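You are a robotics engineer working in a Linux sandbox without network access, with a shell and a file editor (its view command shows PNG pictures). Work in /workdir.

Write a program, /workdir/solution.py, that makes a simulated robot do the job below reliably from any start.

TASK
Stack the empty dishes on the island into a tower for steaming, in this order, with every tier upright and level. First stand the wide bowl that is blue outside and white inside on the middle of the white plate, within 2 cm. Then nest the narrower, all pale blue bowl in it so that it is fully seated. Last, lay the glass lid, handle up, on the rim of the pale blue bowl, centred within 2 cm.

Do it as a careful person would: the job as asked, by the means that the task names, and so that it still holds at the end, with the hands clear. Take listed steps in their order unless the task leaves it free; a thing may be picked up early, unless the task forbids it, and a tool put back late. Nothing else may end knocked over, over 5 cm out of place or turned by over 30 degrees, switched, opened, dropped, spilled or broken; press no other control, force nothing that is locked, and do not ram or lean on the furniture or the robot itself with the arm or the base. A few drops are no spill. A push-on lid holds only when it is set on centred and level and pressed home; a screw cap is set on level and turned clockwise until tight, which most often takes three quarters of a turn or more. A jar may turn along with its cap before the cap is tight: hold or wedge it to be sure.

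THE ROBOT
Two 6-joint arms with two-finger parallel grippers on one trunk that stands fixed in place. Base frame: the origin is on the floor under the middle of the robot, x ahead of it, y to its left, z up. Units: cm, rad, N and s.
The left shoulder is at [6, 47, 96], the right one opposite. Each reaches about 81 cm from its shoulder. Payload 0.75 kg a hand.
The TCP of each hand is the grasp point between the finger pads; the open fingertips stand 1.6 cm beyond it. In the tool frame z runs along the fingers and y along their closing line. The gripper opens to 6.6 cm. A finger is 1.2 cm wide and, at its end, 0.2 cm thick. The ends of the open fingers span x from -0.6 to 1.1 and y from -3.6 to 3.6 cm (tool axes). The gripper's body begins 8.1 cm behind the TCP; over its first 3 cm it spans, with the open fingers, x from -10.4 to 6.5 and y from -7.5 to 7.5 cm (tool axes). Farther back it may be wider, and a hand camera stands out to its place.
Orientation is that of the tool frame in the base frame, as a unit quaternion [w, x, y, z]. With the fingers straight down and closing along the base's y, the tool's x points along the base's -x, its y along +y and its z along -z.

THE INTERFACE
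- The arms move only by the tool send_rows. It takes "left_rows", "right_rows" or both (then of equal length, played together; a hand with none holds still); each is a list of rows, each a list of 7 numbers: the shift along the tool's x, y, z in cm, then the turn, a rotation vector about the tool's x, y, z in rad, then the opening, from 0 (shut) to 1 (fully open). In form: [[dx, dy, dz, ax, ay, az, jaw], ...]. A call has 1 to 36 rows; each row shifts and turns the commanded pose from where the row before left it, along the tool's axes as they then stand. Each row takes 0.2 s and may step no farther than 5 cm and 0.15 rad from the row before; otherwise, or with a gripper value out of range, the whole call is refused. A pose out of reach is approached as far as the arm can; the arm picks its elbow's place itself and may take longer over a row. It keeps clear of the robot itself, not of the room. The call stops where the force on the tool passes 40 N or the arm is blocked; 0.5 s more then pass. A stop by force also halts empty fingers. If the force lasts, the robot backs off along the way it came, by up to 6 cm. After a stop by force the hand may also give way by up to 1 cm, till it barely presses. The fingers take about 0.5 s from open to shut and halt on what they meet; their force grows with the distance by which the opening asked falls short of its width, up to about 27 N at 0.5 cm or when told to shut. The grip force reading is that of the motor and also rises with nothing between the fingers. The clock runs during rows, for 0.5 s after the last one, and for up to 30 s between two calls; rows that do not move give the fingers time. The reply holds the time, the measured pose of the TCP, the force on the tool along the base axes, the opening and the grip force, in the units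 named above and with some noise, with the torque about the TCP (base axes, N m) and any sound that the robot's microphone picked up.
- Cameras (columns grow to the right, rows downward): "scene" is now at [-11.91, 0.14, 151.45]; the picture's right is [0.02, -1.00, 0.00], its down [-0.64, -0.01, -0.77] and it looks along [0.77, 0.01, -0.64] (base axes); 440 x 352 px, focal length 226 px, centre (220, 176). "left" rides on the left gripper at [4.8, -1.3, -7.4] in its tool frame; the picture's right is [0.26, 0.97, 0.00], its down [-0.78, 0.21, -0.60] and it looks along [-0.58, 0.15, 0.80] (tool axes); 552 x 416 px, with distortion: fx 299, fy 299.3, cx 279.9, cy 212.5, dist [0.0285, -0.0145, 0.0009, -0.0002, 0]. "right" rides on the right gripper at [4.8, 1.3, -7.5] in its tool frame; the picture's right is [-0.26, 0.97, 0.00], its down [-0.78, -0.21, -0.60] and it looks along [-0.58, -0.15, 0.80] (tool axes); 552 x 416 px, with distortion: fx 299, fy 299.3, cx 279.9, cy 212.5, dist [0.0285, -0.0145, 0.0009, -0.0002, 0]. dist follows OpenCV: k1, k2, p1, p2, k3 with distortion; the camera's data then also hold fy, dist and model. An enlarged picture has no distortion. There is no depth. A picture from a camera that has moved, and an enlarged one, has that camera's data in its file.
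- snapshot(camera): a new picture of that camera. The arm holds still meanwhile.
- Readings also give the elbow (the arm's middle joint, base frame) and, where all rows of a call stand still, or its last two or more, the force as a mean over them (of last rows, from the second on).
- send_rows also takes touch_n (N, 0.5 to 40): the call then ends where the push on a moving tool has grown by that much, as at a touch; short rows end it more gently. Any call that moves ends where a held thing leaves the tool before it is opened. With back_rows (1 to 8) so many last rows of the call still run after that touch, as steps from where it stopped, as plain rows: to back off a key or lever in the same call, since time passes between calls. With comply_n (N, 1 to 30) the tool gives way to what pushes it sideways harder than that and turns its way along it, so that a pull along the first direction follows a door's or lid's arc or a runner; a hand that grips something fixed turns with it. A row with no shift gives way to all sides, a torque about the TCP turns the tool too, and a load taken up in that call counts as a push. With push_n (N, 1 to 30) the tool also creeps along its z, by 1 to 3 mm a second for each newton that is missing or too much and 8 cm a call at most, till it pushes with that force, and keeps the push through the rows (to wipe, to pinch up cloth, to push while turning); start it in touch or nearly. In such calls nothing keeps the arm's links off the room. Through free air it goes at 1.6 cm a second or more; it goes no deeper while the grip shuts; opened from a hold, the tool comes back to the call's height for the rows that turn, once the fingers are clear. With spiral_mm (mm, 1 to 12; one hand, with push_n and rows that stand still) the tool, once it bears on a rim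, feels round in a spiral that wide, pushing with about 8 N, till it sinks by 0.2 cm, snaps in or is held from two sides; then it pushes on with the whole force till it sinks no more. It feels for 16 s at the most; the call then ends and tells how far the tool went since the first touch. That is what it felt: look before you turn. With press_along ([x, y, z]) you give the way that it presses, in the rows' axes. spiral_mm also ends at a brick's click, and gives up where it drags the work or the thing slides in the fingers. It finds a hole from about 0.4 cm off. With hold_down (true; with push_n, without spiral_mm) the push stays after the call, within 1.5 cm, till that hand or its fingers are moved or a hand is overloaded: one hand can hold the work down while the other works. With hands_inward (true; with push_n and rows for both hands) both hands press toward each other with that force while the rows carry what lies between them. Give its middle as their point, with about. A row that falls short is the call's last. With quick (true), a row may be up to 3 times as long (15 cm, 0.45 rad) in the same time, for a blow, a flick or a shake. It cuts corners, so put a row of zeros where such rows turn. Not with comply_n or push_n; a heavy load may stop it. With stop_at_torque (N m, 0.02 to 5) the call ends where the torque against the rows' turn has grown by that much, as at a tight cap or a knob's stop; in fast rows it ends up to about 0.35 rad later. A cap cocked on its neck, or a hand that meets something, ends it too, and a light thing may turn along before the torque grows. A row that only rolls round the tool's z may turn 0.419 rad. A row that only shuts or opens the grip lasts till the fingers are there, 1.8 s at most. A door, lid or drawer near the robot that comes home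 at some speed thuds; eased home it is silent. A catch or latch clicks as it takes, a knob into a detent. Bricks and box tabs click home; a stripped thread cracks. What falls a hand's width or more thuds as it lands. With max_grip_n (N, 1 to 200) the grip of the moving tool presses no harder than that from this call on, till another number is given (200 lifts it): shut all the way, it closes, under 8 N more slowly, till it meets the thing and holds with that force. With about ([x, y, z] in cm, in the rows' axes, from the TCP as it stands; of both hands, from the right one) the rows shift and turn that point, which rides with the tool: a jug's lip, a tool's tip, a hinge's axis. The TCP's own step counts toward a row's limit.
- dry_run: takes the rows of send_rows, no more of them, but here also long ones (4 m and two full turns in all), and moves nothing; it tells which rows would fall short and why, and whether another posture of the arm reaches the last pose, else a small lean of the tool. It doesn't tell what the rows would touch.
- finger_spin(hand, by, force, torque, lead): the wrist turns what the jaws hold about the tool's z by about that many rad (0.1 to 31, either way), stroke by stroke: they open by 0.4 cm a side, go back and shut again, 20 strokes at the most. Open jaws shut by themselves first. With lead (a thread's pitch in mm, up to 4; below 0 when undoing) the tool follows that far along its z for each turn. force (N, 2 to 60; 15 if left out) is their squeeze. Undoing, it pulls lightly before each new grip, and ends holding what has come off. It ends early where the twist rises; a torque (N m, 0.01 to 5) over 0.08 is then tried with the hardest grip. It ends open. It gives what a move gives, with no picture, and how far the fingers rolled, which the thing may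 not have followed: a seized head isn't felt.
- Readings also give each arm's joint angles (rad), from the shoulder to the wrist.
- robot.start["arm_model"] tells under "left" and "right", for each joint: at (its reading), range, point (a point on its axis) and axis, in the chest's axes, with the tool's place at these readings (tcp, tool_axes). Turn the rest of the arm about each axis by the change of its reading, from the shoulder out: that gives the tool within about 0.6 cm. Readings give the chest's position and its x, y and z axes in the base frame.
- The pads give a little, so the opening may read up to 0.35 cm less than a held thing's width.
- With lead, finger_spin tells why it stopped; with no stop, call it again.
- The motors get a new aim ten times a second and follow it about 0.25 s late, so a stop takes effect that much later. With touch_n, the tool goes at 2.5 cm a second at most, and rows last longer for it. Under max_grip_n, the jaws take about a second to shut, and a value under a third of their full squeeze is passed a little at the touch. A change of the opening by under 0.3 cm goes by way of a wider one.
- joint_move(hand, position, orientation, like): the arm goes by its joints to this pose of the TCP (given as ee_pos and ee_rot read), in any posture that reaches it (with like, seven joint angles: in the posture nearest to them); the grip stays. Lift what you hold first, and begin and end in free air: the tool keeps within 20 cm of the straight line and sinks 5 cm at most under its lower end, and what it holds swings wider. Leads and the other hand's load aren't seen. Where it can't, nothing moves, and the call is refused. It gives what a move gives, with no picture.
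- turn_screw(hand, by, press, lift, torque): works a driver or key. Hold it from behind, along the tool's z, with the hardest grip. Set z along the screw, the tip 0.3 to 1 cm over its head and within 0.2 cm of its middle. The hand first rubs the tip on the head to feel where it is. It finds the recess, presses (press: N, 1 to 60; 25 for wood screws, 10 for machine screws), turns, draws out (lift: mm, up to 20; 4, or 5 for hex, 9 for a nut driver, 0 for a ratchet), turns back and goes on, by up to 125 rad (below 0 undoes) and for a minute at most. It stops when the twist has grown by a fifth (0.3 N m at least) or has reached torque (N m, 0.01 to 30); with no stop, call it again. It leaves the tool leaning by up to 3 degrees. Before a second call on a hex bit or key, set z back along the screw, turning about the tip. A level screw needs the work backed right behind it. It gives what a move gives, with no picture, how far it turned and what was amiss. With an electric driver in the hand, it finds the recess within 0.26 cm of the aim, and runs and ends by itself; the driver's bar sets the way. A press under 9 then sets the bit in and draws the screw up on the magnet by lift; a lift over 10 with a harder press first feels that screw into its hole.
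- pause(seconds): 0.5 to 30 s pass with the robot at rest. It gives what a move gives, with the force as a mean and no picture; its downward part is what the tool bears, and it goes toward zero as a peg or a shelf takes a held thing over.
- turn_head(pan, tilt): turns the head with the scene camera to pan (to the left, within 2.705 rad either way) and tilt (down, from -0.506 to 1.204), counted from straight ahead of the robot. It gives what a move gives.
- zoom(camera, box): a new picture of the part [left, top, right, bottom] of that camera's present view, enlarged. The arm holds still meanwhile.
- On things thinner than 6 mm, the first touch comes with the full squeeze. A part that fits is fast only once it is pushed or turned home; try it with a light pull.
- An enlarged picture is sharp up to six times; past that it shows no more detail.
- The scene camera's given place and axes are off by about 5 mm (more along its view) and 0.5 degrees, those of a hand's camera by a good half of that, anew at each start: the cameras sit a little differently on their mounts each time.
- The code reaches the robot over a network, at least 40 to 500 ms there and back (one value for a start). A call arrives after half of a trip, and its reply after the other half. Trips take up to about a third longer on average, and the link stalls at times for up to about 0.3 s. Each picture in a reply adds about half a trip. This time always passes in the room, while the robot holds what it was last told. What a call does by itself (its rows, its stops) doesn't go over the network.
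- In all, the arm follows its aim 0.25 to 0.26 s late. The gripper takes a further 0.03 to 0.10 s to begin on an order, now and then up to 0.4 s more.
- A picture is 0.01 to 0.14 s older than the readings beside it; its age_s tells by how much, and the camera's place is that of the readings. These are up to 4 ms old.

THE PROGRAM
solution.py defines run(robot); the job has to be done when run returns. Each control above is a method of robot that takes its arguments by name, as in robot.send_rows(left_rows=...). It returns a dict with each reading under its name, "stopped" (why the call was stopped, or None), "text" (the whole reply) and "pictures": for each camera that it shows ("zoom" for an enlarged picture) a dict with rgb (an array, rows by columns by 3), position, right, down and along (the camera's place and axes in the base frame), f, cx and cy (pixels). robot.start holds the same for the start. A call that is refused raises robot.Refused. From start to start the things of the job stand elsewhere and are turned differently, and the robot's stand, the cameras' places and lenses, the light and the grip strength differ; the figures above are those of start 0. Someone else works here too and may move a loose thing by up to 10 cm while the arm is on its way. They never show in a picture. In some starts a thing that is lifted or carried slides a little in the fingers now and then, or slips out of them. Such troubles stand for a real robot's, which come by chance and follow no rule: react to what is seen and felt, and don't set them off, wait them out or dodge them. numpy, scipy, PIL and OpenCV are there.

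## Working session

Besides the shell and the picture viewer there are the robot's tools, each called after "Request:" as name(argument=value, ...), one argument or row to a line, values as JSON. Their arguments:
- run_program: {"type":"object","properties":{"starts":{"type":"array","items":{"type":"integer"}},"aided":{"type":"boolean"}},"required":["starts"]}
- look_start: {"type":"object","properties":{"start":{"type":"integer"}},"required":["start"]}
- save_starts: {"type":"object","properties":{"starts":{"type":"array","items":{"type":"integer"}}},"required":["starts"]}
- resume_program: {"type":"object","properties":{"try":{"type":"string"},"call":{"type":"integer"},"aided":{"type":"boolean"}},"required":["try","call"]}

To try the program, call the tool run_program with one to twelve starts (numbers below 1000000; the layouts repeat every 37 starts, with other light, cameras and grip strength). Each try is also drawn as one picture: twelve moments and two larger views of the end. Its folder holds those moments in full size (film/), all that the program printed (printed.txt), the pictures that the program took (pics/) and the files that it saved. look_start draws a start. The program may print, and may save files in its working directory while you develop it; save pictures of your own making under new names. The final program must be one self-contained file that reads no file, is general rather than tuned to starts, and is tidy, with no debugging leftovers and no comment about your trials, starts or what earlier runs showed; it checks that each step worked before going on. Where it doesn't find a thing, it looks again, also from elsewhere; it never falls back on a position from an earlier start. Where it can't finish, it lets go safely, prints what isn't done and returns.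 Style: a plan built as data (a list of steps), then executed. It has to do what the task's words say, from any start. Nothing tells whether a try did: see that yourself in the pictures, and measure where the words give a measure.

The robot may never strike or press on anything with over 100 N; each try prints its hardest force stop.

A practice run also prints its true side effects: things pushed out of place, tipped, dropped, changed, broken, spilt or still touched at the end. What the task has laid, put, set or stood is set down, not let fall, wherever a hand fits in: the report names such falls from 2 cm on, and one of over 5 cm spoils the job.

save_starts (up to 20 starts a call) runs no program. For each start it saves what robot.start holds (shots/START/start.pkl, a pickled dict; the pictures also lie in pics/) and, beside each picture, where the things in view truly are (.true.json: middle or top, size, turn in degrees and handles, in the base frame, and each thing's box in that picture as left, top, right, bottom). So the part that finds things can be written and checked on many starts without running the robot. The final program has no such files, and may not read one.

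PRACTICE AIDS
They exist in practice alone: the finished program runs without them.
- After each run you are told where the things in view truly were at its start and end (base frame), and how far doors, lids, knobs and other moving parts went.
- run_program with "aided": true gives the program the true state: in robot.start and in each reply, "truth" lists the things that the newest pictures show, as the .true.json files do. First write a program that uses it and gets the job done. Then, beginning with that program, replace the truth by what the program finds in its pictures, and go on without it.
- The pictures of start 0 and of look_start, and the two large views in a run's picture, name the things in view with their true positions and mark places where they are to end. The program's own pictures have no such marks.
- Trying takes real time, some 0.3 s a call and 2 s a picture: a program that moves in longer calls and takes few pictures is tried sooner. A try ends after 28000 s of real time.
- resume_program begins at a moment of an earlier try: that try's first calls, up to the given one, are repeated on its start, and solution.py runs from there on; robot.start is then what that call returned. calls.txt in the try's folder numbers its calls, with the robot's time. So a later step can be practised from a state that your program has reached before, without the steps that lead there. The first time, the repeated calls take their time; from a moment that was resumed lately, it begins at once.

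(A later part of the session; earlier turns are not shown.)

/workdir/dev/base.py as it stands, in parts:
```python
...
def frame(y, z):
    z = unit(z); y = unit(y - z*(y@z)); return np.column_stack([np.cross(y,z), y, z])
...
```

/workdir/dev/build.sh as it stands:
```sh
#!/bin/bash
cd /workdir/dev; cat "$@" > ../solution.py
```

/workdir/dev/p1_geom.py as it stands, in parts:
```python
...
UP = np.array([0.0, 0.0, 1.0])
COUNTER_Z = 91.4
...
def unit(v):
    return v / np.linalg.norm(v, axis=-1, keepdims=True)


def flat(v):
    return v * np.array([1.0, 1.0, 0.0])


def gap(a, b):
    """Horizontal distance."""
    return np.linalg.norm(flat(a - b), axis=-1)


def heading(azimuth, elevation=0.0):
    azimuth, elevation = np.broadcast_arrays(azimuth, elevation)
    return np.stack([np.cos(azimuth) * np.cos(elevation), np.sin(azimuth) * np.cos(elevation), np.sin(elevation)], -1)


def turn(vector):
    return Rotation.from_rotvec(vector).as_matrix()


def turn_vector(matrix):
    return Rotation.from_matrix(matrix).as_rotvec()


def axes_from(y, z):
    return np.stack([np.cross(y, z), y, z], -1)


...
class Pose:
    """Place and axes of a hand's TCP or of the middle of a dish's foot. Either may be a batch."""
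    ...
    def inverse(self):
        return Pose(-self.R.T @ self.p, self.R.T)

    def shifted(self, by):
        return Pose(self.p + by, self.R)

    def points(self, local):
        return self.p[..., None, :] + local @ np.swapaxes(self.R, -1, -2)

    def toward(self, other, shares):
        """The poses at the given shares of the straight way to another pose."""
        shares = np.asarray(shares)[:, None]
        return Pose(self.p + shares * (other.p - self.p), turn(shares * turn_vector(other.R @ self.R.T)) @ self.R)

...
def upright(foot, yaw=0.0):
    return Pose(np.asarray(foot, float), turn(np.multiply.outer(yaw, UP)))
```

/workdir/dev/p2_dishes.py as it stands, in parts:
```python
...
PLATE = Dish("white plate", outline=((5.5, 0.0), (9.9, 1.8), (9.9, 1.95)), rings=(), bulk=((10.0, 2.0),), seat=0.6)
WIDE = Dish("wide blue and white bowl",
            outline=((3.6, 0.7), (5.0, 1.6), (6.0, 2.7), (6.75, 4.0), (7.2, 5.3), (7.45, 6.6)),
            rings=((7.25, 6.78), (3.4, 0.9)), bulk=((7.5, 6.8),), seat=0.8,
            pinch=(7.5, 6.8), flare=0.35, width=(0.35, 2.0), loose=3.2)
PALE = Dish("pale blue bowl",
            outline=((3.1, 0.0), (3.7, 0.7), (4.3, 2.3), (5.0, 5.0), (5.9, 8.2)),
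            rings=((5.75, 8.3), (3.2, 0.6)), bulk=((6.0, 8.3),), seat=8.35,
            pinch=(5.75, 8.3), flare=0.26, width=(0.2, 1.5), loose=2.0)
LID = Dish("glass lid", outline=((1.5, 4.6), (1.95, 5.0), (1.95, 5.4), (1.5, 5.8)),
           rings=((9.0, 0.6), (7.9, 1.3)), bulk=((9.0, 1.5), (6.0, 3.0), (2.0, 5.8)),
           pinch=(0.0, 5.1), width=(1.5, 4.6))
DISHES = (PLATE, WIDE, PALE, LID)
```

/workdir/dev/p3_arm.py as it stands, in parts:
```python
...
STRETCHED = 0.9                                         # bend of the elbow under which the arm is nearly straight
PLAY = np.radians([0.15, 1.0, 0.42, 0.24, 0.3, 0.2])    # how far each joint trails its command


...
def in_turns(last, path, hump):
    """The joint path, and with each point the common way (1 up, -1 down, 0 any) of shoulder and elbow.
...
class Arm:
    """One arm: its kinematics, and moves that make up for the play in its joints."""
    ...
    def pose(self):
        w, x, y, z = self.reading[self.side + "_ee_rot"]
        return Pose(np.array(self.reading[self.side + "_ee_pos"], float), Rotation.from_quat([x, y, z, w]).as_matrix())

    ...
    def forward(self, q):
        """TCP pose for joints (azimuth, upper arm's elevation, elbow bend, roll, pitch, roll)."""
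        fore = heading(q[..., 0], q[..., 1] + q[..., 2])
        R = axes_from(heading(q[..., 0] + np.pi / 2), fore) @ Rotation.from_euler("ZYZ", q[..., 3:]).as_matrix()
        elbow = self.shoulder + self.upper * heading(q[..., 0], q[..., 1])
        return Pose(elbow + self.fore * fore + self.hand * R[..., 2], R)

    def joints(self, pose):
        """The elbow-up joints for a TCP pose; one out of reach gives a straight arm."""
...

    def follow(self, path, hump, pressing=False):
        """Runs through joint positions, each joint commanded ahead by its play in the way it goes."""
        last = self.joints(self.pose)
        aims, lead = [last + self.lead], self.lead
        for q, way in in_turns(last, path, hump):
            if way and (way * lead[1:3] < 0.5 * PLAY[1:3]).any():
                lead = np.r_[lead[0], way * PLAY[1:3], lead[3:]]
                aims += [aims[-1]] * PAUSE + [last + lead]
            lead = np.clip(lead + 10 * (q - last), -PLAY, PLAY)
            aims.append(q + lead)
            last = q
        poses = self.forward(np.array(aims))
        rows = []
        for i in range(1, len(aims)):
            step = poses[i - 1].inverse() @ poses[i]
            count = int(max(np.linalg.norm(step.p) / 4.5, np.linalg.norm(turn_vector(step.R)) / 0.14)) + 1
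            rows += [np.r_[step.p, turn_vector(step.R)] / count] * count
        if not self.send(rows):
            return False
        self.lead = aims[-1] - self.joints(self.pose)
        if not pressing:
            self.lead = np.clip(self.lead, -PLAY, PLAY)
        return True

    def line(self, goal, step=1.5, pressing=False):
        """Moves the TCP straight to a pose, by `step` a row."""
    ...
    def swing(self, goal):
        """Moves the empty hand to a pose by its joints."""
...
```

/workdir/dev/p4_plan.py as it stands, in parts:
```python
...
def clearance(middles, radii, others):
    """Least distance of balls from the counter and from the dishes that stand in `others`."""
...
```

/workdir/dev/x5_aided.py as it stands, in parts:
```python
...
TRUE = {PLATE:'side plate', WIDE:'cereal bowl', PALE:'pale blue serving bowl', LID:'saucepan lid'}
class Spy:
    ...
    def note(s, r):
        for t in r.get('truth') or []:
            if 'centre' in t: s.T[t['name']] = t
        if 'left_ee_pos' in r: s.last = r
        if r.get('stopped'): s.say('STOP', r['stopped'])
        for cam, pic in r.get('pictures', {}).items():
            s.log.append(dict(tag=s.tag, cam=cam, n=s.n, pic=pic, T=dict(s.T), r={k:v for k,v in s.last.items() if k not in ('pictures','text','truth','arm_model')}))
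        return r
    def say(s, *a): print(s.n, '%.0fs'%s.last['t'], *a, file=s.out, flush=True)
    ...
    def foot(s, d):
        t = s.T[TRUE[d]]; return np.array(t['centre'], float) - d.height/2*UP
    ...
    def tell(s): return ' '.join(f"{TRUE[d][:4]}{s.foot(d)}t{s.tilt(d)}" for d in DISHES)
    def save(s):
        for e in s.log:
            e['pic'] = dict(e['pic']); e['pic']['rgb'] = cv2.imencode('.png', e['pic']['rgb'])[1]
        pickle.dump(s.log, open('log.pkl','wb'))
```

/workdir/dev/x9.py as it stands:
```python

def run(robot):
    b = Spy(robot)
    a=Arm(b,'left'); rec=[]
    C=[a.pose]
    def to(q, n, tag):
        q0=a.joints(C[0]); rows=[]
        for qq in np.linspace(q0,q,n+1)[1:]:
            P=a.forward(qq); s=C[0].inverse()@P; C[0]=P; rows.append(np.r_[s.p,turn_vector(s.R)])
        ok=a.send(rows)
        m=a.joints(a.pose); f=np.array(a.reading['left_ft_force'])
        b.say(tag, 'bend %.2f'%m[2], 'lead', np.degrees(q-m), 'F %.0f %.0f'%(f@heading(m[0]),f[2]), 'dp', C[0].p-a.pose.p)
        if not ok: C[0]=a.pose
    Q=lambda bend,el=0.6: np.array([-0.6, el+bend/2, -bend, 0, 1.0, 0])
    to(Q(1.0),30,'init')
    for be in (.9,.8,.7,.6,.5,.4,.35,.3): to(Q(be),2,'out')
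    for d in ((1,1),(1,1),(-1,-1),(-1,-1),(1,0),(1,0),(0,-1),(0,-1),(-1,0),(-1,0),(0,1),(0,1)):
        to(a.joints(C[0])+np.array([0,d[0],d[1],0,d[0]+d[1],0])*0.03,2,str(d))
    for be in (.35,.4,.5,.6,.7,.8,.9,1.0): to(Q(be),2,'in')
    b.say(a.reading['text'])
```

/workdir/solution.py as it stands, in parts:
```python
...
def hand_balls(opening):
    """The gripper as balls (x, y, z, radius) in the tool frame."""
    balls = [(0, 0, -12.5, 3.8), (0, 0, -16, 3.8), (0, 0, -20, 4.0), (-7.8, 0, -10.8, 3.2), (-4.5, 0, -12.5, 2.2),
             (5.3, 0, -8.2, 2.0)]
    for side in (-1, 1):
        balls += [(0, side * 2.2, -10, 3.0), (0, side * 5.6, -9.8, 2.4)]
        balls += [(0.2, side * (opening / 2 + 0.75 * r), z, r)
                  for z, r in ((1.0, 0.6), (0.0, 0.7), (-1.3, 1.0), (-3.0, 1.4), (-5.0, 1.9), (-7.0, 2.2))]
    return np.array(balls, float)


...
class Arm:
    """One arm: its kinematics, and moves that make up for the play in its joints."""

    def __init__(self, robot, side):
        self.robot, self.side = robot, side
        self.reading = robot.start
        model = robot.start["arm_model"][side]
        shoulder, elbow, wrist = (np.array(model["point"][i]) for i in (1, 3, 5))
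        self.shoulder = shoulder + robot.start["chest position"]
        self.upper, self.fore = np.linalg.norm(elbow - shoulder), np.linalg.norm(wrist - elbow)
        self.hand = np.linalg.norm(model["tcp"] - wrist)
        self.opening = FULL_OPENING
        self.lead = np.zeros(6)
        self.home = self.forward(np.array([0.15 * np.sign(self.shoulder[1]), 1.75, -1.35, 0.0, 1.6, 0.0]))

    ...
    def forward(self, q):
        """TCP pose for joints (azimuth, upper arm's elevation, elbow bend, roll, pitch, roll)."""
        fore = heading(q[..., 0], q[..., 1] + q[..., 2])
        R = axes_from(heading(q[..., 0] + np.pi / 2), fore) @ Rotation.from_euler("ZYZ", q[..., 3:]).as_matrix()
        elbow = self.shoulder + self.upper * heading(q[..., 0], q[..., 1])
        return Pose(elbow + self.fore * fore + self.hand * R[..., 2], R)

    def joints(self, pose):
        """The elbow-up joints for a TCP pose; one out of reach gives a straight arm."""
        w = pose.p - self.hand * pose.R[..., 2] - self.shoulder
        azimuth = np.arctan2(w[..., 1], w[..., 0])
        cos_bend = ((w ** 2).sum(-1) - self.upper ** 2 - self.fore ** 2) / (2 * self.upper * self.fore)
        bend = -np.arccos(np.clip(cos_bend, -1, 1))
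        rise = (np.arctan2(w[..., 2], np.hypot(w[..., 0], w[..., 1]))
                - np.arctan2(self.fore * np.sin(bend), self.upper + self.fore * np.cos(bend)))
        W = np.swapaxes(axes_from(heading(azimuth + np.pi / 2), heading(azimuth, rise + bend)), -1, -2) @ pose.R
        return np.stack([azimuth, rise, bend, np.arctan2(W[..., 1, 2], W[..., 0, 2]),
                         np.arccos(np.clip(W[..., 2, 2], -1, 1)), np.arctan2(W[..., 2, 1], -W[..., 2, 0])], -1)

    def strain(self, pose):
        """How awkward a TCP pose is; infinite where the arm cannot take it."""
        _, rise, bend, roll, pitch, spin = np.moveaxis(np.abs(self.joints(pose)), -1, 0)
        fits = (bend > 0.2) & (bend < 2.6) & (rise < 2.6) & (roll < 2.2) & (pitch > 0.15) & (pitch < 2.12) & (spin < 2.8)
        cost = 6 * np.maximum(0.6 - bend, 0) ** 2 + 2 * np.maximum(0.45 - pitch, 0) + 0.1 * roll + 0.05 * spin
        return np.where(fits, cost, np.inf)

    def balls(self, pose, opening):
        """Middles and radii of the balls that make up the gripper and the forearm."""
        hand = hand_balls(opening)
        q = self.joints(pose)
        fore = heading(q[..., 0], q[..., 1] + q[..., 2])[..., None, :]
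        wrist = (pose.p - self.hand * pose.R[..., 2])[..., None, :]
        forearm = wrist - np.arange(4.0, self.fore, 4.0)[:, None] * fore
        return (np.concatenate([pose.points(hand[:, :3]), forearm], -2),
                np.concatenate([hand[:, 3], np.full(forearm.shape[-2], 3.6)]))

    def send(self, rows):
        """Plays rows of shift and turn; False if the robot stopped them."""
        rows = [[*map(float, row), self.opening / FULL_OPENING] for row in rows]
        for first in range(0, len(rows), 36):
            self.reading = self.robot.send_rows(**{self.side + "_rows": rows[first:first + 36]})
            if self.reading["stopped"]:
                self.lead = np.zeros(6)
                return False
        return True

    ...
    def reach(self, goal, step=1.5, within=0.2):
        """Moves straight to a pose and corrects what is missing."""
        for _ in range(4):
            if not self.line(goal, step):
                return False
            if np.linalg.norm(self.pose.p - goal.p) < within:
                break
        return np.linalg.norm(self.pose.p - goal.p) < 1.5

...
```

```bash
cd /workdir; sed -n 20,30p runs/012_start1/calls.txt | cut -c1-400; cat dev/e3.py dev/a4.py; ls runs/008_start11; head -60 runs/008_start11/printed.txt
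```

```text
20 28.2 s send_rows
21 29.3 s send_rows
22 30.7 s send_rows
23 31.8 s send_rows
24 32.9 s send_rows
25 34.5 s send_rows
26 35.7 s send_rows
27 36.8 s send_rows
28 37.9 s send_rows
29 39.0 s send_rows
def run(robot):
    b = Bot(robot); b.park(); b.snap('scene')
    h='right'
    for P, tilt in [(np.array([42,-10,108.]), 20), (np.array([58,-2,108.]), 50)]:
        u = unit((P-SH[h])*[1,1,0]); t=np.radians(tilt); v=np.cross(UP,u)
        R = frame(v, np.sin(t)*u-np.cos(t)*UP)
        b.move(h,P,R,fix=1)
        B = np.array([u,v,UP])
        print('pose',P, np.array(ik(h,P,R)))
        for name,d in [('z',UP),('u',u),('v',v)]:
            p0=b.pose(h)[0]; c=0
            for st in [-.4]*4+[.4]*8+[-.4]*4:
                r=b.send(h,[[*map(float,R.T@(st*d)),0,0,0,1]]); c+=st
                print(name, '%5.1f'%c, B@(b.pose(h)[0]-p0), B@r[h+'_ft_force'], b.err(h,P,R)[1])
    # touch
    P=np.array([36,2,98.]); u = unit((P-SH[h])*[1,1,0]); v=np.cross(UP,u); t=np.radians(20)
    R = frame(v, np.sin(t)*u-np.cos(t)*UP); b.jaw[h]=0
    b.move(h,P+10*UP,R,fix=0)
    for tn in (2,4,8):
        b.move(h,P,R,fix=1)
        r=b.send(h,[[*map(float,R.T@(-.5*UP)),0,0,0,0]]*14,touch_n=tn)
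        print('touch',tn,b.pose(h)[0],r[h+'_ft_force'], r['text'][:200].split('left_ee')[0])
        r=b.send(h,[[0,0,0,0,0,0,0]]*2); print('  still',b.pose(h)[0],r[h+'_ft_force'])
    print(' '*2000)
from base import *
from scipy.optimize import least_squares
J=[0,1,3,4,5,6]
def fk(m,q):
    p=np.array(m['tcp'],float); R=np.array(m['tool_axes']).T
    for j,a in list(zip(J,q))[::-1]:
        Q=rot(unit(m['axis'][j])*(a-m['at'][j])); o=np.array(m['point'][j])
        p=o+Q@(p-o); R=Q@R
    return p+[0,0,96],R
for s in (11,20):
    out,M=pickle.load(open(f'../runs/008_start{s}/log.pkl','rb'))
    for h in ('right','left'):
        E=[];Dq=[];last=None
        for hh,pc,Rc,pm,Rm,q in out:
            if hh!=h: continue
            q=np.array(q)[J]
            def solve(p,R): return least_squares(lambda x: np.r_[fk(M[h],x)[0]-p, 30*rvec(fk(M[h],x)[1]@R.T)],q).x
            qc=solve(pc,Rc); qm=solve(pm,Rm)
            if last is not None: E.append(qc-qm); Dq.append(qm-last)
            last=qm
        E=np.degrees(E);Dq=np.degrees(Dq)
        print(s,h)
        for j in range(6):
            o=[]
            for blk in range(3):
                sl=slice(max(0,blk*15),blk*15+14)
                e,d=E[sl,j],Dq[sl,j]
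                o.append('%5.2f±%.2f %5.2f±%.2f'%(e[d>.3].mean(),e[d>.3].std(),e[d<-.3].mean(),e[d<-.3].std()))
            print('  j',j,' | '.join(o))
calls.txt
film
film.png
log.pkl
pics
printed.txt
solution.py
```

```bash
cd /workdir/dev; python3 - <<'E'
s=open('x5_aided.py').read()
s=s.replace("""        if r.get('stopped'): s.say('STOP', r['stopped'])
""","""        if r.get('stopped'): s.say('STOP', r['stopped'][:70])
        elif 'left_ee_pos' in r and s.n:
            extra=[l for l in r['text'].split('\\n') if not l.startswith(('t:','left_','right_','chest','head pan','left joints allow','right joints allow','stops so far','truth'))]
            if extra: s.say('TEXT', extra, [k for k in r if not k.startswith(('left_','right_','chest'))])
""")
open('x5_aided.py','w').write(s)
s=open('x9.py').read()
s=s.replace("    b.say(a.reading['text'])\n","""    for k in range(2):
        for be in (.8,.6,.4,.3): to(Q(be),2,'out')
        for be in (.35,.4,.5,.6,.7,.8,.9,1.0): to(Q(be),2,'in')
""")
open('x9.py','w').write(s)
E
./build.sh p1_geom.py p2_dishes.py p3_arm.py x5_aided.py x9.py
```

```text
(no output)
```

Request:
run_program(
  starts=[1],
  aided=true,
)

```text
start 1: the program ran to its end; ended at 66 s after 53 calls; force stops 6, the hardest at 40 N; side effects: none; picture: runs/013_start1/film.png
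truly, at the start (base frame, cm): cereal bowl middle [47.4, -14.6, 94.8], turned -172.0 degrees; side plate middle [66.9, 10.3, 92.4], turned 4.0 degrees; pale blue serving bowl middle [53.0, 28.6, 95.6], turned -90.0 degrees; spare bowl top [47.4, -14.6, 92.2], turned -172.0 degrees; saucepan lid middle [69.0, -11.4, 94.3], turned -90.0 degrees; vent key middle [43.1, -25.2, 92.0], slid to -0.0 (shut 0.0, open 0.2)
truly, at the end (base frame, cm): cereal bowl middle [47.4, -14.6, 94.8], turned -172.0 degrees; side plate middle [66.9, 10.3, 92.4], turned 4.0 degrees; pale blue serving bowl middle [53.0, 28.6, 95.6], turned -90.0 degrees; spare bowl top [47.4, -14.6, 92.2], turned -172.0 degrees; saucepan lid middle [69.0, -11.4, 94.3], turned -90.0 degrees; vent key middle [43.1, -25.2, 92.0], slid to -0.0 (shut 0.0, open 0.2); island spoon drawer middle [55.4, 6.0, 75.5], slid to 0.0 (shut 0.0, open 36.0)
truly, parts that move: vent key slides from 0 (shut) to 2 (open) mm: -0 at the start, -0 to -0 on the way, -0 at the end; island spoon drawer slides from 0 (shut) to 360 (open) mm: 0 at the start, 0 to 0 on the way, 0 at the end
```

```bash
cd /workdir; tail -n +20 runs/013_start1/log.txt | cut -c1-360
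```

```text
19 27s (-1, 0) bend -0.35 lead [ 0.05 -1.1   0.04 -0.1  -0.23 -0.02] F -3 4 dp [ 0.37 -0.22 -1.2 ]
20 28s (0, 1) bend -0.34 lead [ 0.06 -1.03  1.41 -0.17  0.8   0.08] F -30 -17 dp [ 0.18 -0.09 -0.34]
21 29s (0, 1) bend -0.31 lead [-0.01 -1.02  1.3   0.11  0.61 -0.12] F -29 -16 dp [ 0.2  -0.12 -0.37]
22 31s STOP stopped in row 2 (left hand): the force on the tool passed its limit a
22 31s in bend -0.34 lead [-0.13  1.82 -0.45 -0.11 -0.18  0.21] F 3 2 dp [-0.65  0.22  1.81]
23 32s in bend -0.38 lead [-0.22  2.35 -1.27  0.1  -0.25  0.04] F 35 13 dp [-0.81  0.28  1.79]
24 33s STOP stopped in row 2 (left hand): the force on the tool passed its limit a
24 33s in bend -0.42 lead [-0.19  3.96 -4.63  0.2  -0.3  -0.03] F -24 -12 dp [-1.32  0.71  1.02]
25 34s in bend -0.57 lead [-0.18  2.35 -1.71 -0.12  0.19  0.02] F 32 13 dp [-0.93  0.35  1.24]
26 35s in bend -0.70 lead [-0.14  1.64 -0.24 -0.2   0.92  0.09] F 32 14 dp [-0.75  0.26  1.35]
27 36s in bend -0.78 lead [-0.18  1.9  -0.87  0.07  0.61 -0.03] F 29 11 dp [-0.79  0.33  1.19]
28 37s in bend -0.89 lead [-0.11  1.5  -0.33 -0.14  0.64  0.18] F 27 10 dp [-0.61  0.24  1.14]
29 38s in bend -0.99 lead [-0.04  1.53 -0.32 -0.17  1.1   0.16] F 26 8 dp [-0.67  0.35  1.04]
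30 40s out bend -0.81 lead [ 0.08 -0.71  0.46 -0.29  0.75  0.51] F -24 -13 dp [ 0.08 -0.06 -0.57]
31 41s out bend -0.60 lead [ 0.09 -0.55  0.1  -0.24  0.48  0.52] F -28 -15 dp [ 0.09 -0.03 -0.65]
32 42s out bend -0.40 lead [ 0.1  -0.51 -0.03 -0.38  0.4   0.44] F -32 -18 dp [ 0.11 -0.07 -0.73]
33 43s out bend -0.30 lead [ 0.12 -0.42 -0.28 -0.52  0.36  0.5 ] F -32 -18 dp [ 0.1  -0.08 -0.81]
34 44s in bend -0.34 lead [ 0.08  1.1  -0.46 -0.26  0.85  0.3 ] F 23 10 dp [-0.47  0.35  0.67]
35 45s STOP stopped in row 2 (left hand): the force on the tool passed its limit a
35 45s in bend -0.39 lead [ 0.1   2.09 -0.86 -0.29  0.59  0.42] F 3 3 dp [-0.72  0.54  1.57]
36 46s in bend -0.49 lead [ 0.04  1.79 -0.47 -0.13  0.71  0.27] F 34 14 dp [-0.66  0.46  1.47]
37 48s in bend -0.60 lead [ 0.03  1.48  0.06 -0.02  0.91  0.26] F 34 13 dp [-0.56  0.42  1.44]
38 49s in bend -0.70 lead [ 0.05  1.35  0.1  -0.13  0.74  0.19] F 31 11 dp [-0.48  0.35  1.34]
39 50s in bend -0.80 lead [ 0.07  1.25 -0.06  0.11  0.58  0.09] F 27 9 dp [-0.37  0.38  1.12]
40 51s in bend -0.90 lead [ 0.    1.55 -0.1   0.27  0.64 -0.16] F 28 10 dp [-0.45  0.41  1.36]
41 52s in bend -1.00 lead [-0.06  1.35 -0.19  0.46  0.71 -0.26] F 25 7 dp [-0.43  0.38  1.04]
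42 53s out bend -0.81 lead [-0.05 -0.88  0.44  0.41  0.17 -0.23] F -23 -13 dp [ 0.28 -0.11 -0.62]
43 54s out bend -0.61 lead [-0.02 -0.87  0.38  0.43 -0.09 -0.29] F -28 -15 dp [ 0.35 -0.11 -0.63]
44 56s out bend -0.42 lead [-0.   -1.06  0.95  0.03  0.35 -0.04] F -31 -16 dp [ 0.29 -0.19 -0.58]
45 57s out bend -0.30 lead [-0.01 -0.51 -0.2   0.11  0.02 -0.01] F -32 -18 dp [ 0.2  -0.1  -0.75]
46 58s in bend -0.32 lead [-0.06  1.02 -1.5   0.27 -0.35 -0.14] F -8 -6 dp [-0.24  0.18  0.12]
47 59s STOP stopped in row 2 (left hand): the force on the tool passed its limit a
47 59s in bend -0.38 lead [-0.02  2.14 -1.06  0.14 -0.05 -0.08] F -14 -7 dp [-0.64  0.46  1.65]
48 60s STOP stopped in row 2 (left hand): the force on the tool passed its limit a
48 60s in bend -0.46 lead [ 0.01  2.67 -2.22  0.09  0.12 -0.11] F -32 -16 dp [-0.85  0.63  1.28]
49 62s in bend -0.59 lead [-0.02  2.47 -0.8   0.32  0.33 -0.02] F 33 12 dp [-0.75  0.6   2.04]
50 63s in bend -0.70 lead [-0.09  2.34 -0.28  0.43  0.71 -0.27] F 30 10 dp [-0.75  0.54  2.13]
51 64s in bend -0.79 lead [-0.07  2.36 -0.3   0.29  0.54 -0.22] F 30 12 dp [-0.7   0.49  2.13]
52 65s in bend -0.90 lead [-0.07  2.09 -0.16  0.23  0.7  -0.31] F 27 9 dp [-0.64  0.43  1.86]
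53 66s in bend -1.00 lead [-0.02  2.07 -0.14  0.12  0.63 -0.02] F 25 8 dp [-0.57  0.41  1.81]
```

```bash
cd /workdir/dev; python3 - <<'E'
s=open('p3_arm.py').read()
a=s.index('    def follow(self'); b=s.index('        poses = self.forward')
s=s[:a]+'''    def follow(self, path, hump, pressing=False):
        """Runs through joint positions, each joint commanded ahead by its play in the way it goes."""
        last = self.joints(self.pose)
        aims, lead = [last + self.lead], self.lead
        for q, way in in_turns(last, path, hump):
            limit = play(q)
            if way and (way * lead[1:3] < 0.5 * limit[1:3]).any():
                lead = np.r_[lead[0], way * limit[1:3], lead[3:]]
                aims += [aims[-1]] * PAUSE + [last + lead]
            lead = np.clip(lead + 10 * (q - last), -limit, limit)
            aims += list(np.linspace(aims[-1], q + lead, (SLOW if way else 1) + 1)[1:])
            last = q
'''+s[b:]
s=s.replace('''        self.lead = aims[-1] - self.joints(self.pose)
        if not pressing:
            self.lead = np.clip(self.lead, -PLAY, PLAY)
''','''        self.lead = aims[-1] - self.joints(self.pose) if pressing else lead
''')
s=s.replace('''PLAY = np.radians([0.15, 1.0, 0.42, 0.24, 0.3, 0.2])    # how far each joint trails its command
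''','''SLOW = 1


def play(q):
    """How far each joint trails its command; the shoulder trails more the farther out the arm is."""
    outreach = (np.cos(q[1]) + np.cos(q[1] + q[2])) / 2
    return np.radians([0.15, 0.65 + 0.65 * outreach ** 2, 0.45, 0.24, 0.3, 0.2])
''')
open('p3_arm.py','w').write(s)
E
cat > x8.py <<'E'

def run(robot):
    global PAUSE, STRETCHED, SLOW, TRIES
    TRIES=8
    b = Spy(robot)
    arms=[Arm(b,'left'),Arm(b,'right')]
    arms[1].swing(arms[1].home)
    for a in arms[:1]:
      az=-0.6*np.sign(a.shoulder[1])
      P=lambda bend,el=0.62: a.forward(np.array([az, el+bend/2, -bend, 0, 1.0, 0]))
      a.swing(P(1.0))
      for STRETCHED,PAUSE,SLOW,step in ((0,0,1,1.5),(0,0,1,.5),(.9,0,1,1.0),(.9,0,3,1.5),(.9,1,3,1.5),(.9,2,1,1.5)):
        b.say('CASE',a.side,STRETCHED,PAUSE,SLOW,step)
        for g in (P(.35),P(.35).shifted(-4*UP),P(.35),P(1.0)):
            ok=a.line(g,step); b.say('  ',ok,a.pose.p-g.p,np.degrees(turn_vector(a.pose.R@g.R.T)),a.reading[a.side+'_ft_force'])
E
./build.sh p1_geom.py p2_dishes.py p3_arm.py x5_aided.py x8.py
```

```text
(no output)
```

Request:
run_program(
  starts=[1],
  aided=true,
)

```text
start 1: the program ran to its end; ended at 358 s after 64 calls; force stops 8, the hardest at 40 N; side effects: none; picture: runs/014_start1/film.png
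truly, at the start (base frame, cm): cereal bowl middle [47.4, -14.6, 94.8], turned -172.0 degrees; side plate middle [66.9, 10.3, 92.4], turned 4.0 degrees; pale blue serving bowl middle [53.0, 28.6, 95.6], turned -90.0 degrees; spare bowl top [47.4, -14.6, 92.2], turned -172.0 degrees; saucepan lid middle [69.0, -11.4, 94.3], turned -90.0 degrees; vent key middle [43.1, -25.2, 92.0], slid to -0.0 (shut 0.0, open 0.2)
truly, at the end (base frame, cm): cereal bowl middle [47.4, -14.6, 94.8], turned -172.0 degrees; side plate middle [66.9, 10.3, 92.4], turned 4.0 degrees; pale blue serving bowl middle [53.0, 28.6, 95.6], turned -90.0 degrees; spare bowl top [47.4, -14.6, 92.2], turned -172.0 degrees; saucepan lid middle [69.0, -11.4, 94.3], turned -90.0 degrees; skillet middle [53.3, -52.4, 100.5], turned 100.0 degrees; near burner grate middle [56.8, -52.1, 94.1], turned -90.0 degrees; island spoon drawer middle [55.4, 6.0, 75.5], slid to 0.0 (shut 0.0, open 36.0)
truly, parts that move: vent key slides from 0 (shut) to 2 (open) mm: -0 at the start, -0 to -0 on the way, -0 at the end; island spoon drawer slides from 0 (shut) to 360 (open) mm: 0 at the start, 0 to 0 on the way, 0 at the end
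```

```bash
cd /workdir; cat runs/014_start1/log.txt | cut -c1-100
```

```text
6 37s CASE left 0 0 1 1.5
7 39s    True [-0.06 -0.06  0.14] [ 0.14 -0.13 -0.15] [-25.1, 19.5, -17.8]
8 40s    True [ 0.18 -0.35 -0.3 ] [-0.18  0.4  -0.01] [29.4, -19.7, 12.0]
9 42s    True [-0.16  0.36  0.37] [-0.18 -0.3  -0.16] [-26.3, 16.2, -18.7]
10 44s    True [ 0.11  0.06 -0.01] [ 0.12 -0.21  0.21] [19.1, -11.9, 6.6]
10 44s CASE left 0 0 1 0.5
11 50s    True [-0.37 -0.21 -0.01] [-0.    0.39 -0.59] [-13.0, 7.5, -5.1]
12 52s STOP stopped in row 3 (left hand): the force on the tool passed its limit a
13 54s    True [ 0.23 -0.32 -0.9 ] [ 0.35  0.88 -0.21] [28.2, -20.9, 13.2]
14 56s    True [-0.22  0.26  0.41] [-0.23 -0.22  0.21] [-26.2, 17.9, -19.3]
15 58s STOP stopped in row 3 (left hand): the force on the tool passed its limit a
16 63s    True [ 0.33 -0.29 -0.68] [-0.02  0.17 -0.15] [20.1, -12.7, 7.0]
16 63s CASE left 0.9 0 1 1.0
19 84s    True [-0.02  0.08 -0.05] [0.55 0.4  0.4 ] [-19.0, 12.9, -10.8]
20 85s STOP stopped in row 3 (left hand): the force on the tool passed its limit a
21 92s    True [ 0.57 -0.19 -1.75] [0.64 1.18 0.19] [11.7, -8.2, 9.3]
22 98s    True [-0.28  0.07  0.3 ] [ 0.47 -0.07  0.03] [-25.0, 17.7, -17.2]
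23 103s STOP stopped in row 23 (left hand): the force on the tool passed its limit 
25 119s    True [ 0.18  0.03 -0.93] [0.47 0.29 0.01] [20.4, -14.7, 7.1]
25 119s CASE left 0.9 0 3 1.5
29 145s    True [ 0.08 -0.45 -0.06] [-0.55  0.25 -0.17] [8.4, -6.5, 9.7]
30 151s STOP stopped in row 28 (left hand): the force on the tool passed its limit 
31 156s    True [ 0.14 -0.27 -0.88] [ 0.21  0.82 -0.01] [8.9, -6.0, 9.9]
33 166s    True [ 0.13  0.27 -0.09] [0.71 0.02 0.14] [-7.9, 5.5, -2.1]
37 194s    True [-0.05 -0.25  0.28] [-0.68 -0.15 -0.35] [19.5, -13.9, 7.2]
37 194s CASE left 0.9 1 3 1.5
42 230s    True [ 0.22  0.41 -0.13] [ 0.59 -0.09  0.79] [4.5, -3.2, 8.4]
43 234s STOP stopped in row 15 (left hand): the force on the tool passed its limit 
44 236s STOP stopped in row 7 (left hand): the force on the tool passed its limit a
46 245s    True [ 0.24 -0.41 -0.22] [ 0.14  0.57 -0.  ] [7.6, -4.1, 9.7]
48 255s    True [ 0.17  0.31 -0.18] [ 0.07 -0.31  0.13] [-11.2, 7.6, -6.2]
49 257s STOP stopped in row 7 (left hand): the force on the tool passed its limit a
53 288s    True [ 0.17 -0.01 -0.55] [ 0.03  0.54 -0.29] [20.5, -12.9, 7.4]
53 288s CASE left 0.9 2 1 1.5
57 314s    True [-0.12  0.03  0.31] [ 0.22 -0.36  0.09] [4.7, -3.5, 9.4]
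59 323s    True [0.18 0.14 0.06] [0.17 0.35 0.08] [4.9, -3.4, 8.5]
60 331s    True [ 0.12  0.01 -0.78] [0.33 0.51 0.1 ] [-6.8, 5.0, -0.2]
64 358s    True [-0.14 -0.14  0.42] [-0.49 -0.75 -0.36] [19.4, -12.9, 6.7]
```

```bash
cd /workdir/dev
cat > p3_arm.py <<'E'

# ---------------------------------------------------------------------------- the arms

FULL_OPENING = 6.6
CRUISE_Z = COUNTER_Z + 18.0    # an empty hand travels above this height
EASY_REACH = 55.5              # with the wrist farther from the shoulder, friction may read as a stopping force


def play(q):
    """How far each joint trails its command; the shoulder trails more the farther out the arm is."""
    outreach = (np.cos(q[1]) + np.cos(q[1] + q[2])) / 2
    return np.radians([0.15, 0.65 + 0.65 * outreach ** 2, 0.45, 0.24, 0.3, 0.2])


def hand_balls(opening):
    """The gripper as balls (x, y, z, radius) in the tool frame."""
    balls = [(0, 0, -12.5, 3.8), (0, 0, -16, 3.8), (0, 0, -20, 4.0), (-7.8, 0, -10.8, 3.2), (-4.5, 0, -12.5, 2.2),
             (5.3, 0, -8.2, 2.0)]
    for side in (-1, 1):
        balls += [(0, side * 2.2, -10, 3.0), (0, side * 5.6, -9.8, 2.4)]
        balls += [(0.2, side * (opening / 2 + 0.75 * r), z, r)
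                  for z, r in ((1.0, 0.6), (0.0, 0.7), (-1.3, 1.0), (-3.0, 1.4), (-5.0, 1.9), (-7.0, 2.2))]
    return np.array(balls, float)


class Arm:
    """One arm: its kinematics, and moves that make up for the play in its joints."""

    def __init__(self, robot, side):
        self.robot, self.side = robot, side
        self.reading = robot.start
        model = robot.start["arm_model"][side]
        shoulder, elbow, wrist = (np.array(model["point"][i]) for i in (1, 3, 5))
        self.shoulder = shoulder + robot.start["chest position"]
        self.upper, self.fore = np.linalg.norm(elbow - shoulder), np.linalg.norm(wrist - elbow)
        self.hand = np.linalg.norm(model["tcp"] - wrist)
        self.camera = self.pose.inverse() @ camera_pose(robot.start["pictures"][side])
        self.opening = FULL_OPENING
        self.lead = np.zeros(6)
        self.home = self.forward(np.array([0.15 * np.sign(self.shoulder[1]), 1.75, -1.35, 0.0, 1.6, 0.0]))

    @property
    def pose(self):
        w, x, y, z = self.reading[self.side + "_ee_rot"]
        return Pose(np.array(self.reading[self.side + "_ee_pos"], float), Rotation.from_quat([x, y, z, w]).as_matrix())

    @property
    def width(self):
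        return self.reading[self.side + "_width"]

    def wrist(self, pose):
        """Place of the wrist for a TCP pose, from the shoulder."""
        return pose.p - self.hand * pose.R[..., 2] - self.shoulder

    def forward(self, q):
        """TCP pose for joints (azimuth, upper arm's elevation, elbow bend, roll, pitch, roll)."""
        fore = heading(q[..., 0], q[..., 1] + q[..., 2])
        R = axes_from(heading(q[..., 0] + np.pi / 2), fore) @ Rotation.from_euler("ZYZ", q[..., 3:]).as_matrix()
        elbow = self.shoulder + self.upper * heading(q[..., 0], q[..., 1])
        return Pose(elbow + self.fore * fore + self.hand * R[..., 2], R)

    def joints(self, pose):
        """The elbow-up joints for a TCP pose; one out of reach gives a straight arm."""
        w = self.wrist(pose)
        azimuth = np.arctan2(w[..., 1], w[..., 0])
        cos_bend = ((w ** 2).sum(-1) - self.upper ** 2 - self.fore ** 2) / (2 * self.upper * self.fore)
        bend = -np.arccos(np.clip(cos_bend, -1, 1))
        rise = (np.arctan2(w[..., 2], np.hypot(w[..., 0], w[..., 1]))
                - np.arctan2(self.fore * np.sin(bend), self.upper + self.fore * np.cos(bend)))
        W = np.swapaxes(axes_from(heading(azimuth + np.pi / 2), heading(azimuth, rise + bend)), -1, -2) @ pose.R
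        return np.stack([azimuth, rise, bend, np.arctan2(W[..., 1, 2], W[..., 0, 2]),
                         np.arccos(np.clip(W[..., 2, 2], -1, 1)), np.arctan2(W[..., 2, 1], -W[..., 2, 0])], -1)

    def strain(self, pose):
        """How awkward a TCP pose is; infinite where the arm cannot take it."""
        _, rise, bend, roll, pitch, spin = np.moveaxis(np.abs(self.joints(pose)), -1, 0)
        fits = (bend > 0.2) & (bend < 2.6) & (rise < 2.6) & (roll < 2.2) & (pitch > 0.15) & (pitch < 2.12) & (spin < 2.8)
        cost = 8 * np.maximum(0.75 - bend, 0) ** 2 + 2 * np.maximum(0.45 - pitch, 0) + 0.1 * roll + 0.05 * spin
        return np.where(fits, cost, np.inf)

    def balls(self, pose, opening):
        """Middles and radii of the balls that make up the gripper and the forearm."""
        hand = hand_balls(opening)
        q = self.joints(pose)
        fore = heading(q[..., 0], q[..., 1] + q[..., 2])[..., None, :]
        forearm = (self.shoulder + self.wrist(pose))[..., None, :] - np.arange(4.0, self.fore, 4.0)[:, None] * fore
        return (np.concatenate([pose.points(hand[:, :3]), forearm], -2),
                np.concatenate([hand[:, 3], np.full(forearm.shape[-2], 3.6)]))

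    def lowest(self, pose):
        """Height of the gripper's lowest point."""
        hand = hand_balls(FULL_OPENING)
        return (pose.points(hand[:, :3])[..., 2] - hand[:, 3]).min(-1)

    def raised(self, pose, by):
        """A TCP pose so much higher; a nearly straight arm swings it up from the shoulder and stretches no more."""
        wrist = self.wrist(pose)
        reach = np.maximum(np.linalg.norm(wrist, axis=-1) + 0.1, EASY_REACH)
        excess = gap(wrist, 0) - np.sqrt(np.maximum(reach ** 2 - (wrist[..., 2] + by) ** 2, 0))
        return pose.shifted(by * UP - np.maximum(excess, 0)[..., None] * unit(flat(wrist)))

    def send(self, rows):
        """Plays rows of shift and turn; False if the robot stopped them."""
        rows = [[*map(float, row), self.opening / FULL_OPENING] for row in rows]
        for first in range(0, len(rows), 36):
            self.reading = self.robot.send_rows(**{self.side + "_rows": rows[first:first + 36]})
            if self.reading["stopped"]:
                self.lead = np.zeros(6)
                return False
        return True

    def follow(self, path, pressing):
        """Runs through joint positions, each joint commanded ahead by its play in the way it goes."""
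        aims = [path[0] + self.lead]
        for last, q in zip(path, path[1:]):
            self.lead = np.clip(self.lead + 10 * (q - last), -play(q), play(q))
            aims.append(q + self.lead)
        poses = self.forward(np.array(aims))
        rows = []
        for i in range(1, len(aims)):
            step = poses[i - 1].inverse() @ poses[i]
            count = int(max(np.linalg.norm(step.p) / 4.5, np.linalg.norm(turn_vector(step.R)) / 0.14)) + 1
            rows += [np.r_[step.p, turn_vector(step.R)] / count] * count
        if not self.send(rows):
            return False
        if pressing:
            self.lead = aims[-1] - self.joints(self.pose)
        return True

    def path(self, start, goal, step, straight):
        """Joint positions between two TCP poses, about `step` apart."""
        length = max(np.linalg.norm(goal.p - start.p), 30 * np.linalg.norm(turn_vector(goal.R @ start.R.T)))
        shares = np.linspace(0, 1, int(length / 12) + 2 if straight else 2)
        knots = self.joints(start.toward(goal, shares))
        count = int(max(length, 20 * np.abs(np.diff(knots, axis=0)).sum(0).max()) / step) + 1
        return np.stack([np.interp(np.linspace(0, 1, count + 1), shares, joint) for joint in knots.T], 1)

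    def move(self, goal, step=1.5, straight=True, pressing=False):
        """Moves the TCP to a pose, taking up the move again after a stop. False if it does not get there."""
        return any(self.follow(self.path(self.pose, goal, step, straight), pressing) for _ in range(6))

    def reach(self, goal, step=1.5, within=0.2):
        """Moves straight to a pose and corrects what is missing."""
        for _ in range(4):
            if not self.move(goal, step) or np.linalg.norm(self.pose.p - goal.p) < within:
                break
        return np.linalg.norm(self.pose.p - goal.p) < 1.5

    def travel(self, goal):
        """Takes the empty hand to a pose, up and over all that stands on the counter."""
        for extra in (1.0, 4.0, 8.0, 12.0):
            out, over = (self.raised(pose, max(CRUISE_Z + extra - self.lowest(pose), 0)) for pose in (self.pose, goal))
            if self.lowest(self.forward(self.path(out, over, 3.5, False))).min() > CRUISE_Z:
                break
        return ((self.lowest(self.pose) > CRUISE_Z + extra - 1 or self.move(out, 2.0))
                and self.move(over, 3.5, straight=False) and self.reach(goal, 2.0, within=1.0))

    def open_to(self, opening):
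        self.opening = opening
        return self.send(np.zeros((3, 6)))
E
cat >> p1_geom.py <<'E'


def camera_pose(picture):
    return Pose(np.array(picture["position"], float), np.array([picture["right"], picture["down"], picture["along"]]).T)
E
cat > x10.py <<'E'

LOOKS = False
def run(robot):
    spy = Spy(robot)
    try: job(spy)
    finally: spy.save()

def job(b):
    arms = [Arm(b,'left'), Arm(b,'right')]
    for a in arms: a.travel(a.home)
    b.tag='scene'; scene = b.snapshot(camera='scene')['pictures']['scene']; eye = scene['position']
    def zoom(P, half, tag):
        d = P-eye; z = d@scene['along']; u = np.array([scene['cx']+scene['f']*d@scene['right']/z, scene['cy']+scene['f']*d@scene['down']/z])
        w = max(440/12, half*scene['f']/z); h = w*0.8; u = np.clip(u,[w,h],[440-w,352-h]); b.tag=tag
        b.zoom(camera='scene', box=[float(u[0]-w),float(u[1]-h),float(u[0]+w),float(u[1]+h)])
    for y in (27,-27): zoom(np.array([50,y,95.]), 38, 'tile')
    for d in DISHES: zoom(b.foot(d)+d.height/2*UP, 14, 'rest_'+TRUE[d][:4])
    b.say('START', b.tell())
    if not LOOKS: return
    for a,ds in zip(arms,((PALE,WIDE,PLATE),(WIDE,LID))):
        for d in ds:
          for tau,yaw,D in ((0,0,24),(25,0,24),(45,0,24),(25,70,24),(25,-70,24),(25,0,34)):
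            c=b.foot(d)+d.height/2*UP
            az=np.arctan2(*(c-a.shoulder)[1::-1])
            R=axes_from(heading(az+np.pi/2), heading(az,np.radians(tau)-np.pi/2))@turn(np.radians([0,0,yaw]))
            spot=a.camera.p+D*a.camera.R@unit(np.array([0,-.2,1]))
            g=Pose(c-R@spot,R)
            room=clearance(*a.balls(g,6.6),{k:upright(b.foot(k)) for k in DISHES})
            if not np.isfinite(a.strain(g)) or room<3: b.say('skip',TRUE[d],tau,yaw,D,room); continue
            a.travel(g); b.tag=f'look_{TRUE[d][:4]}_{a.side}_{tau}_{yaw}_{D}'; b.zoom(camera=a.side, box=[0,0,552,416])
        a.travel(a.home)
E
sed 's/^LOOKS = False/LOOKS = True/' x10.py > x10b.py; ./build.sh p1_geom.py p2_dishes.py p3_arm.py p4_plan.py x5_aided.py x10b.py
```

```text
(no output)
```

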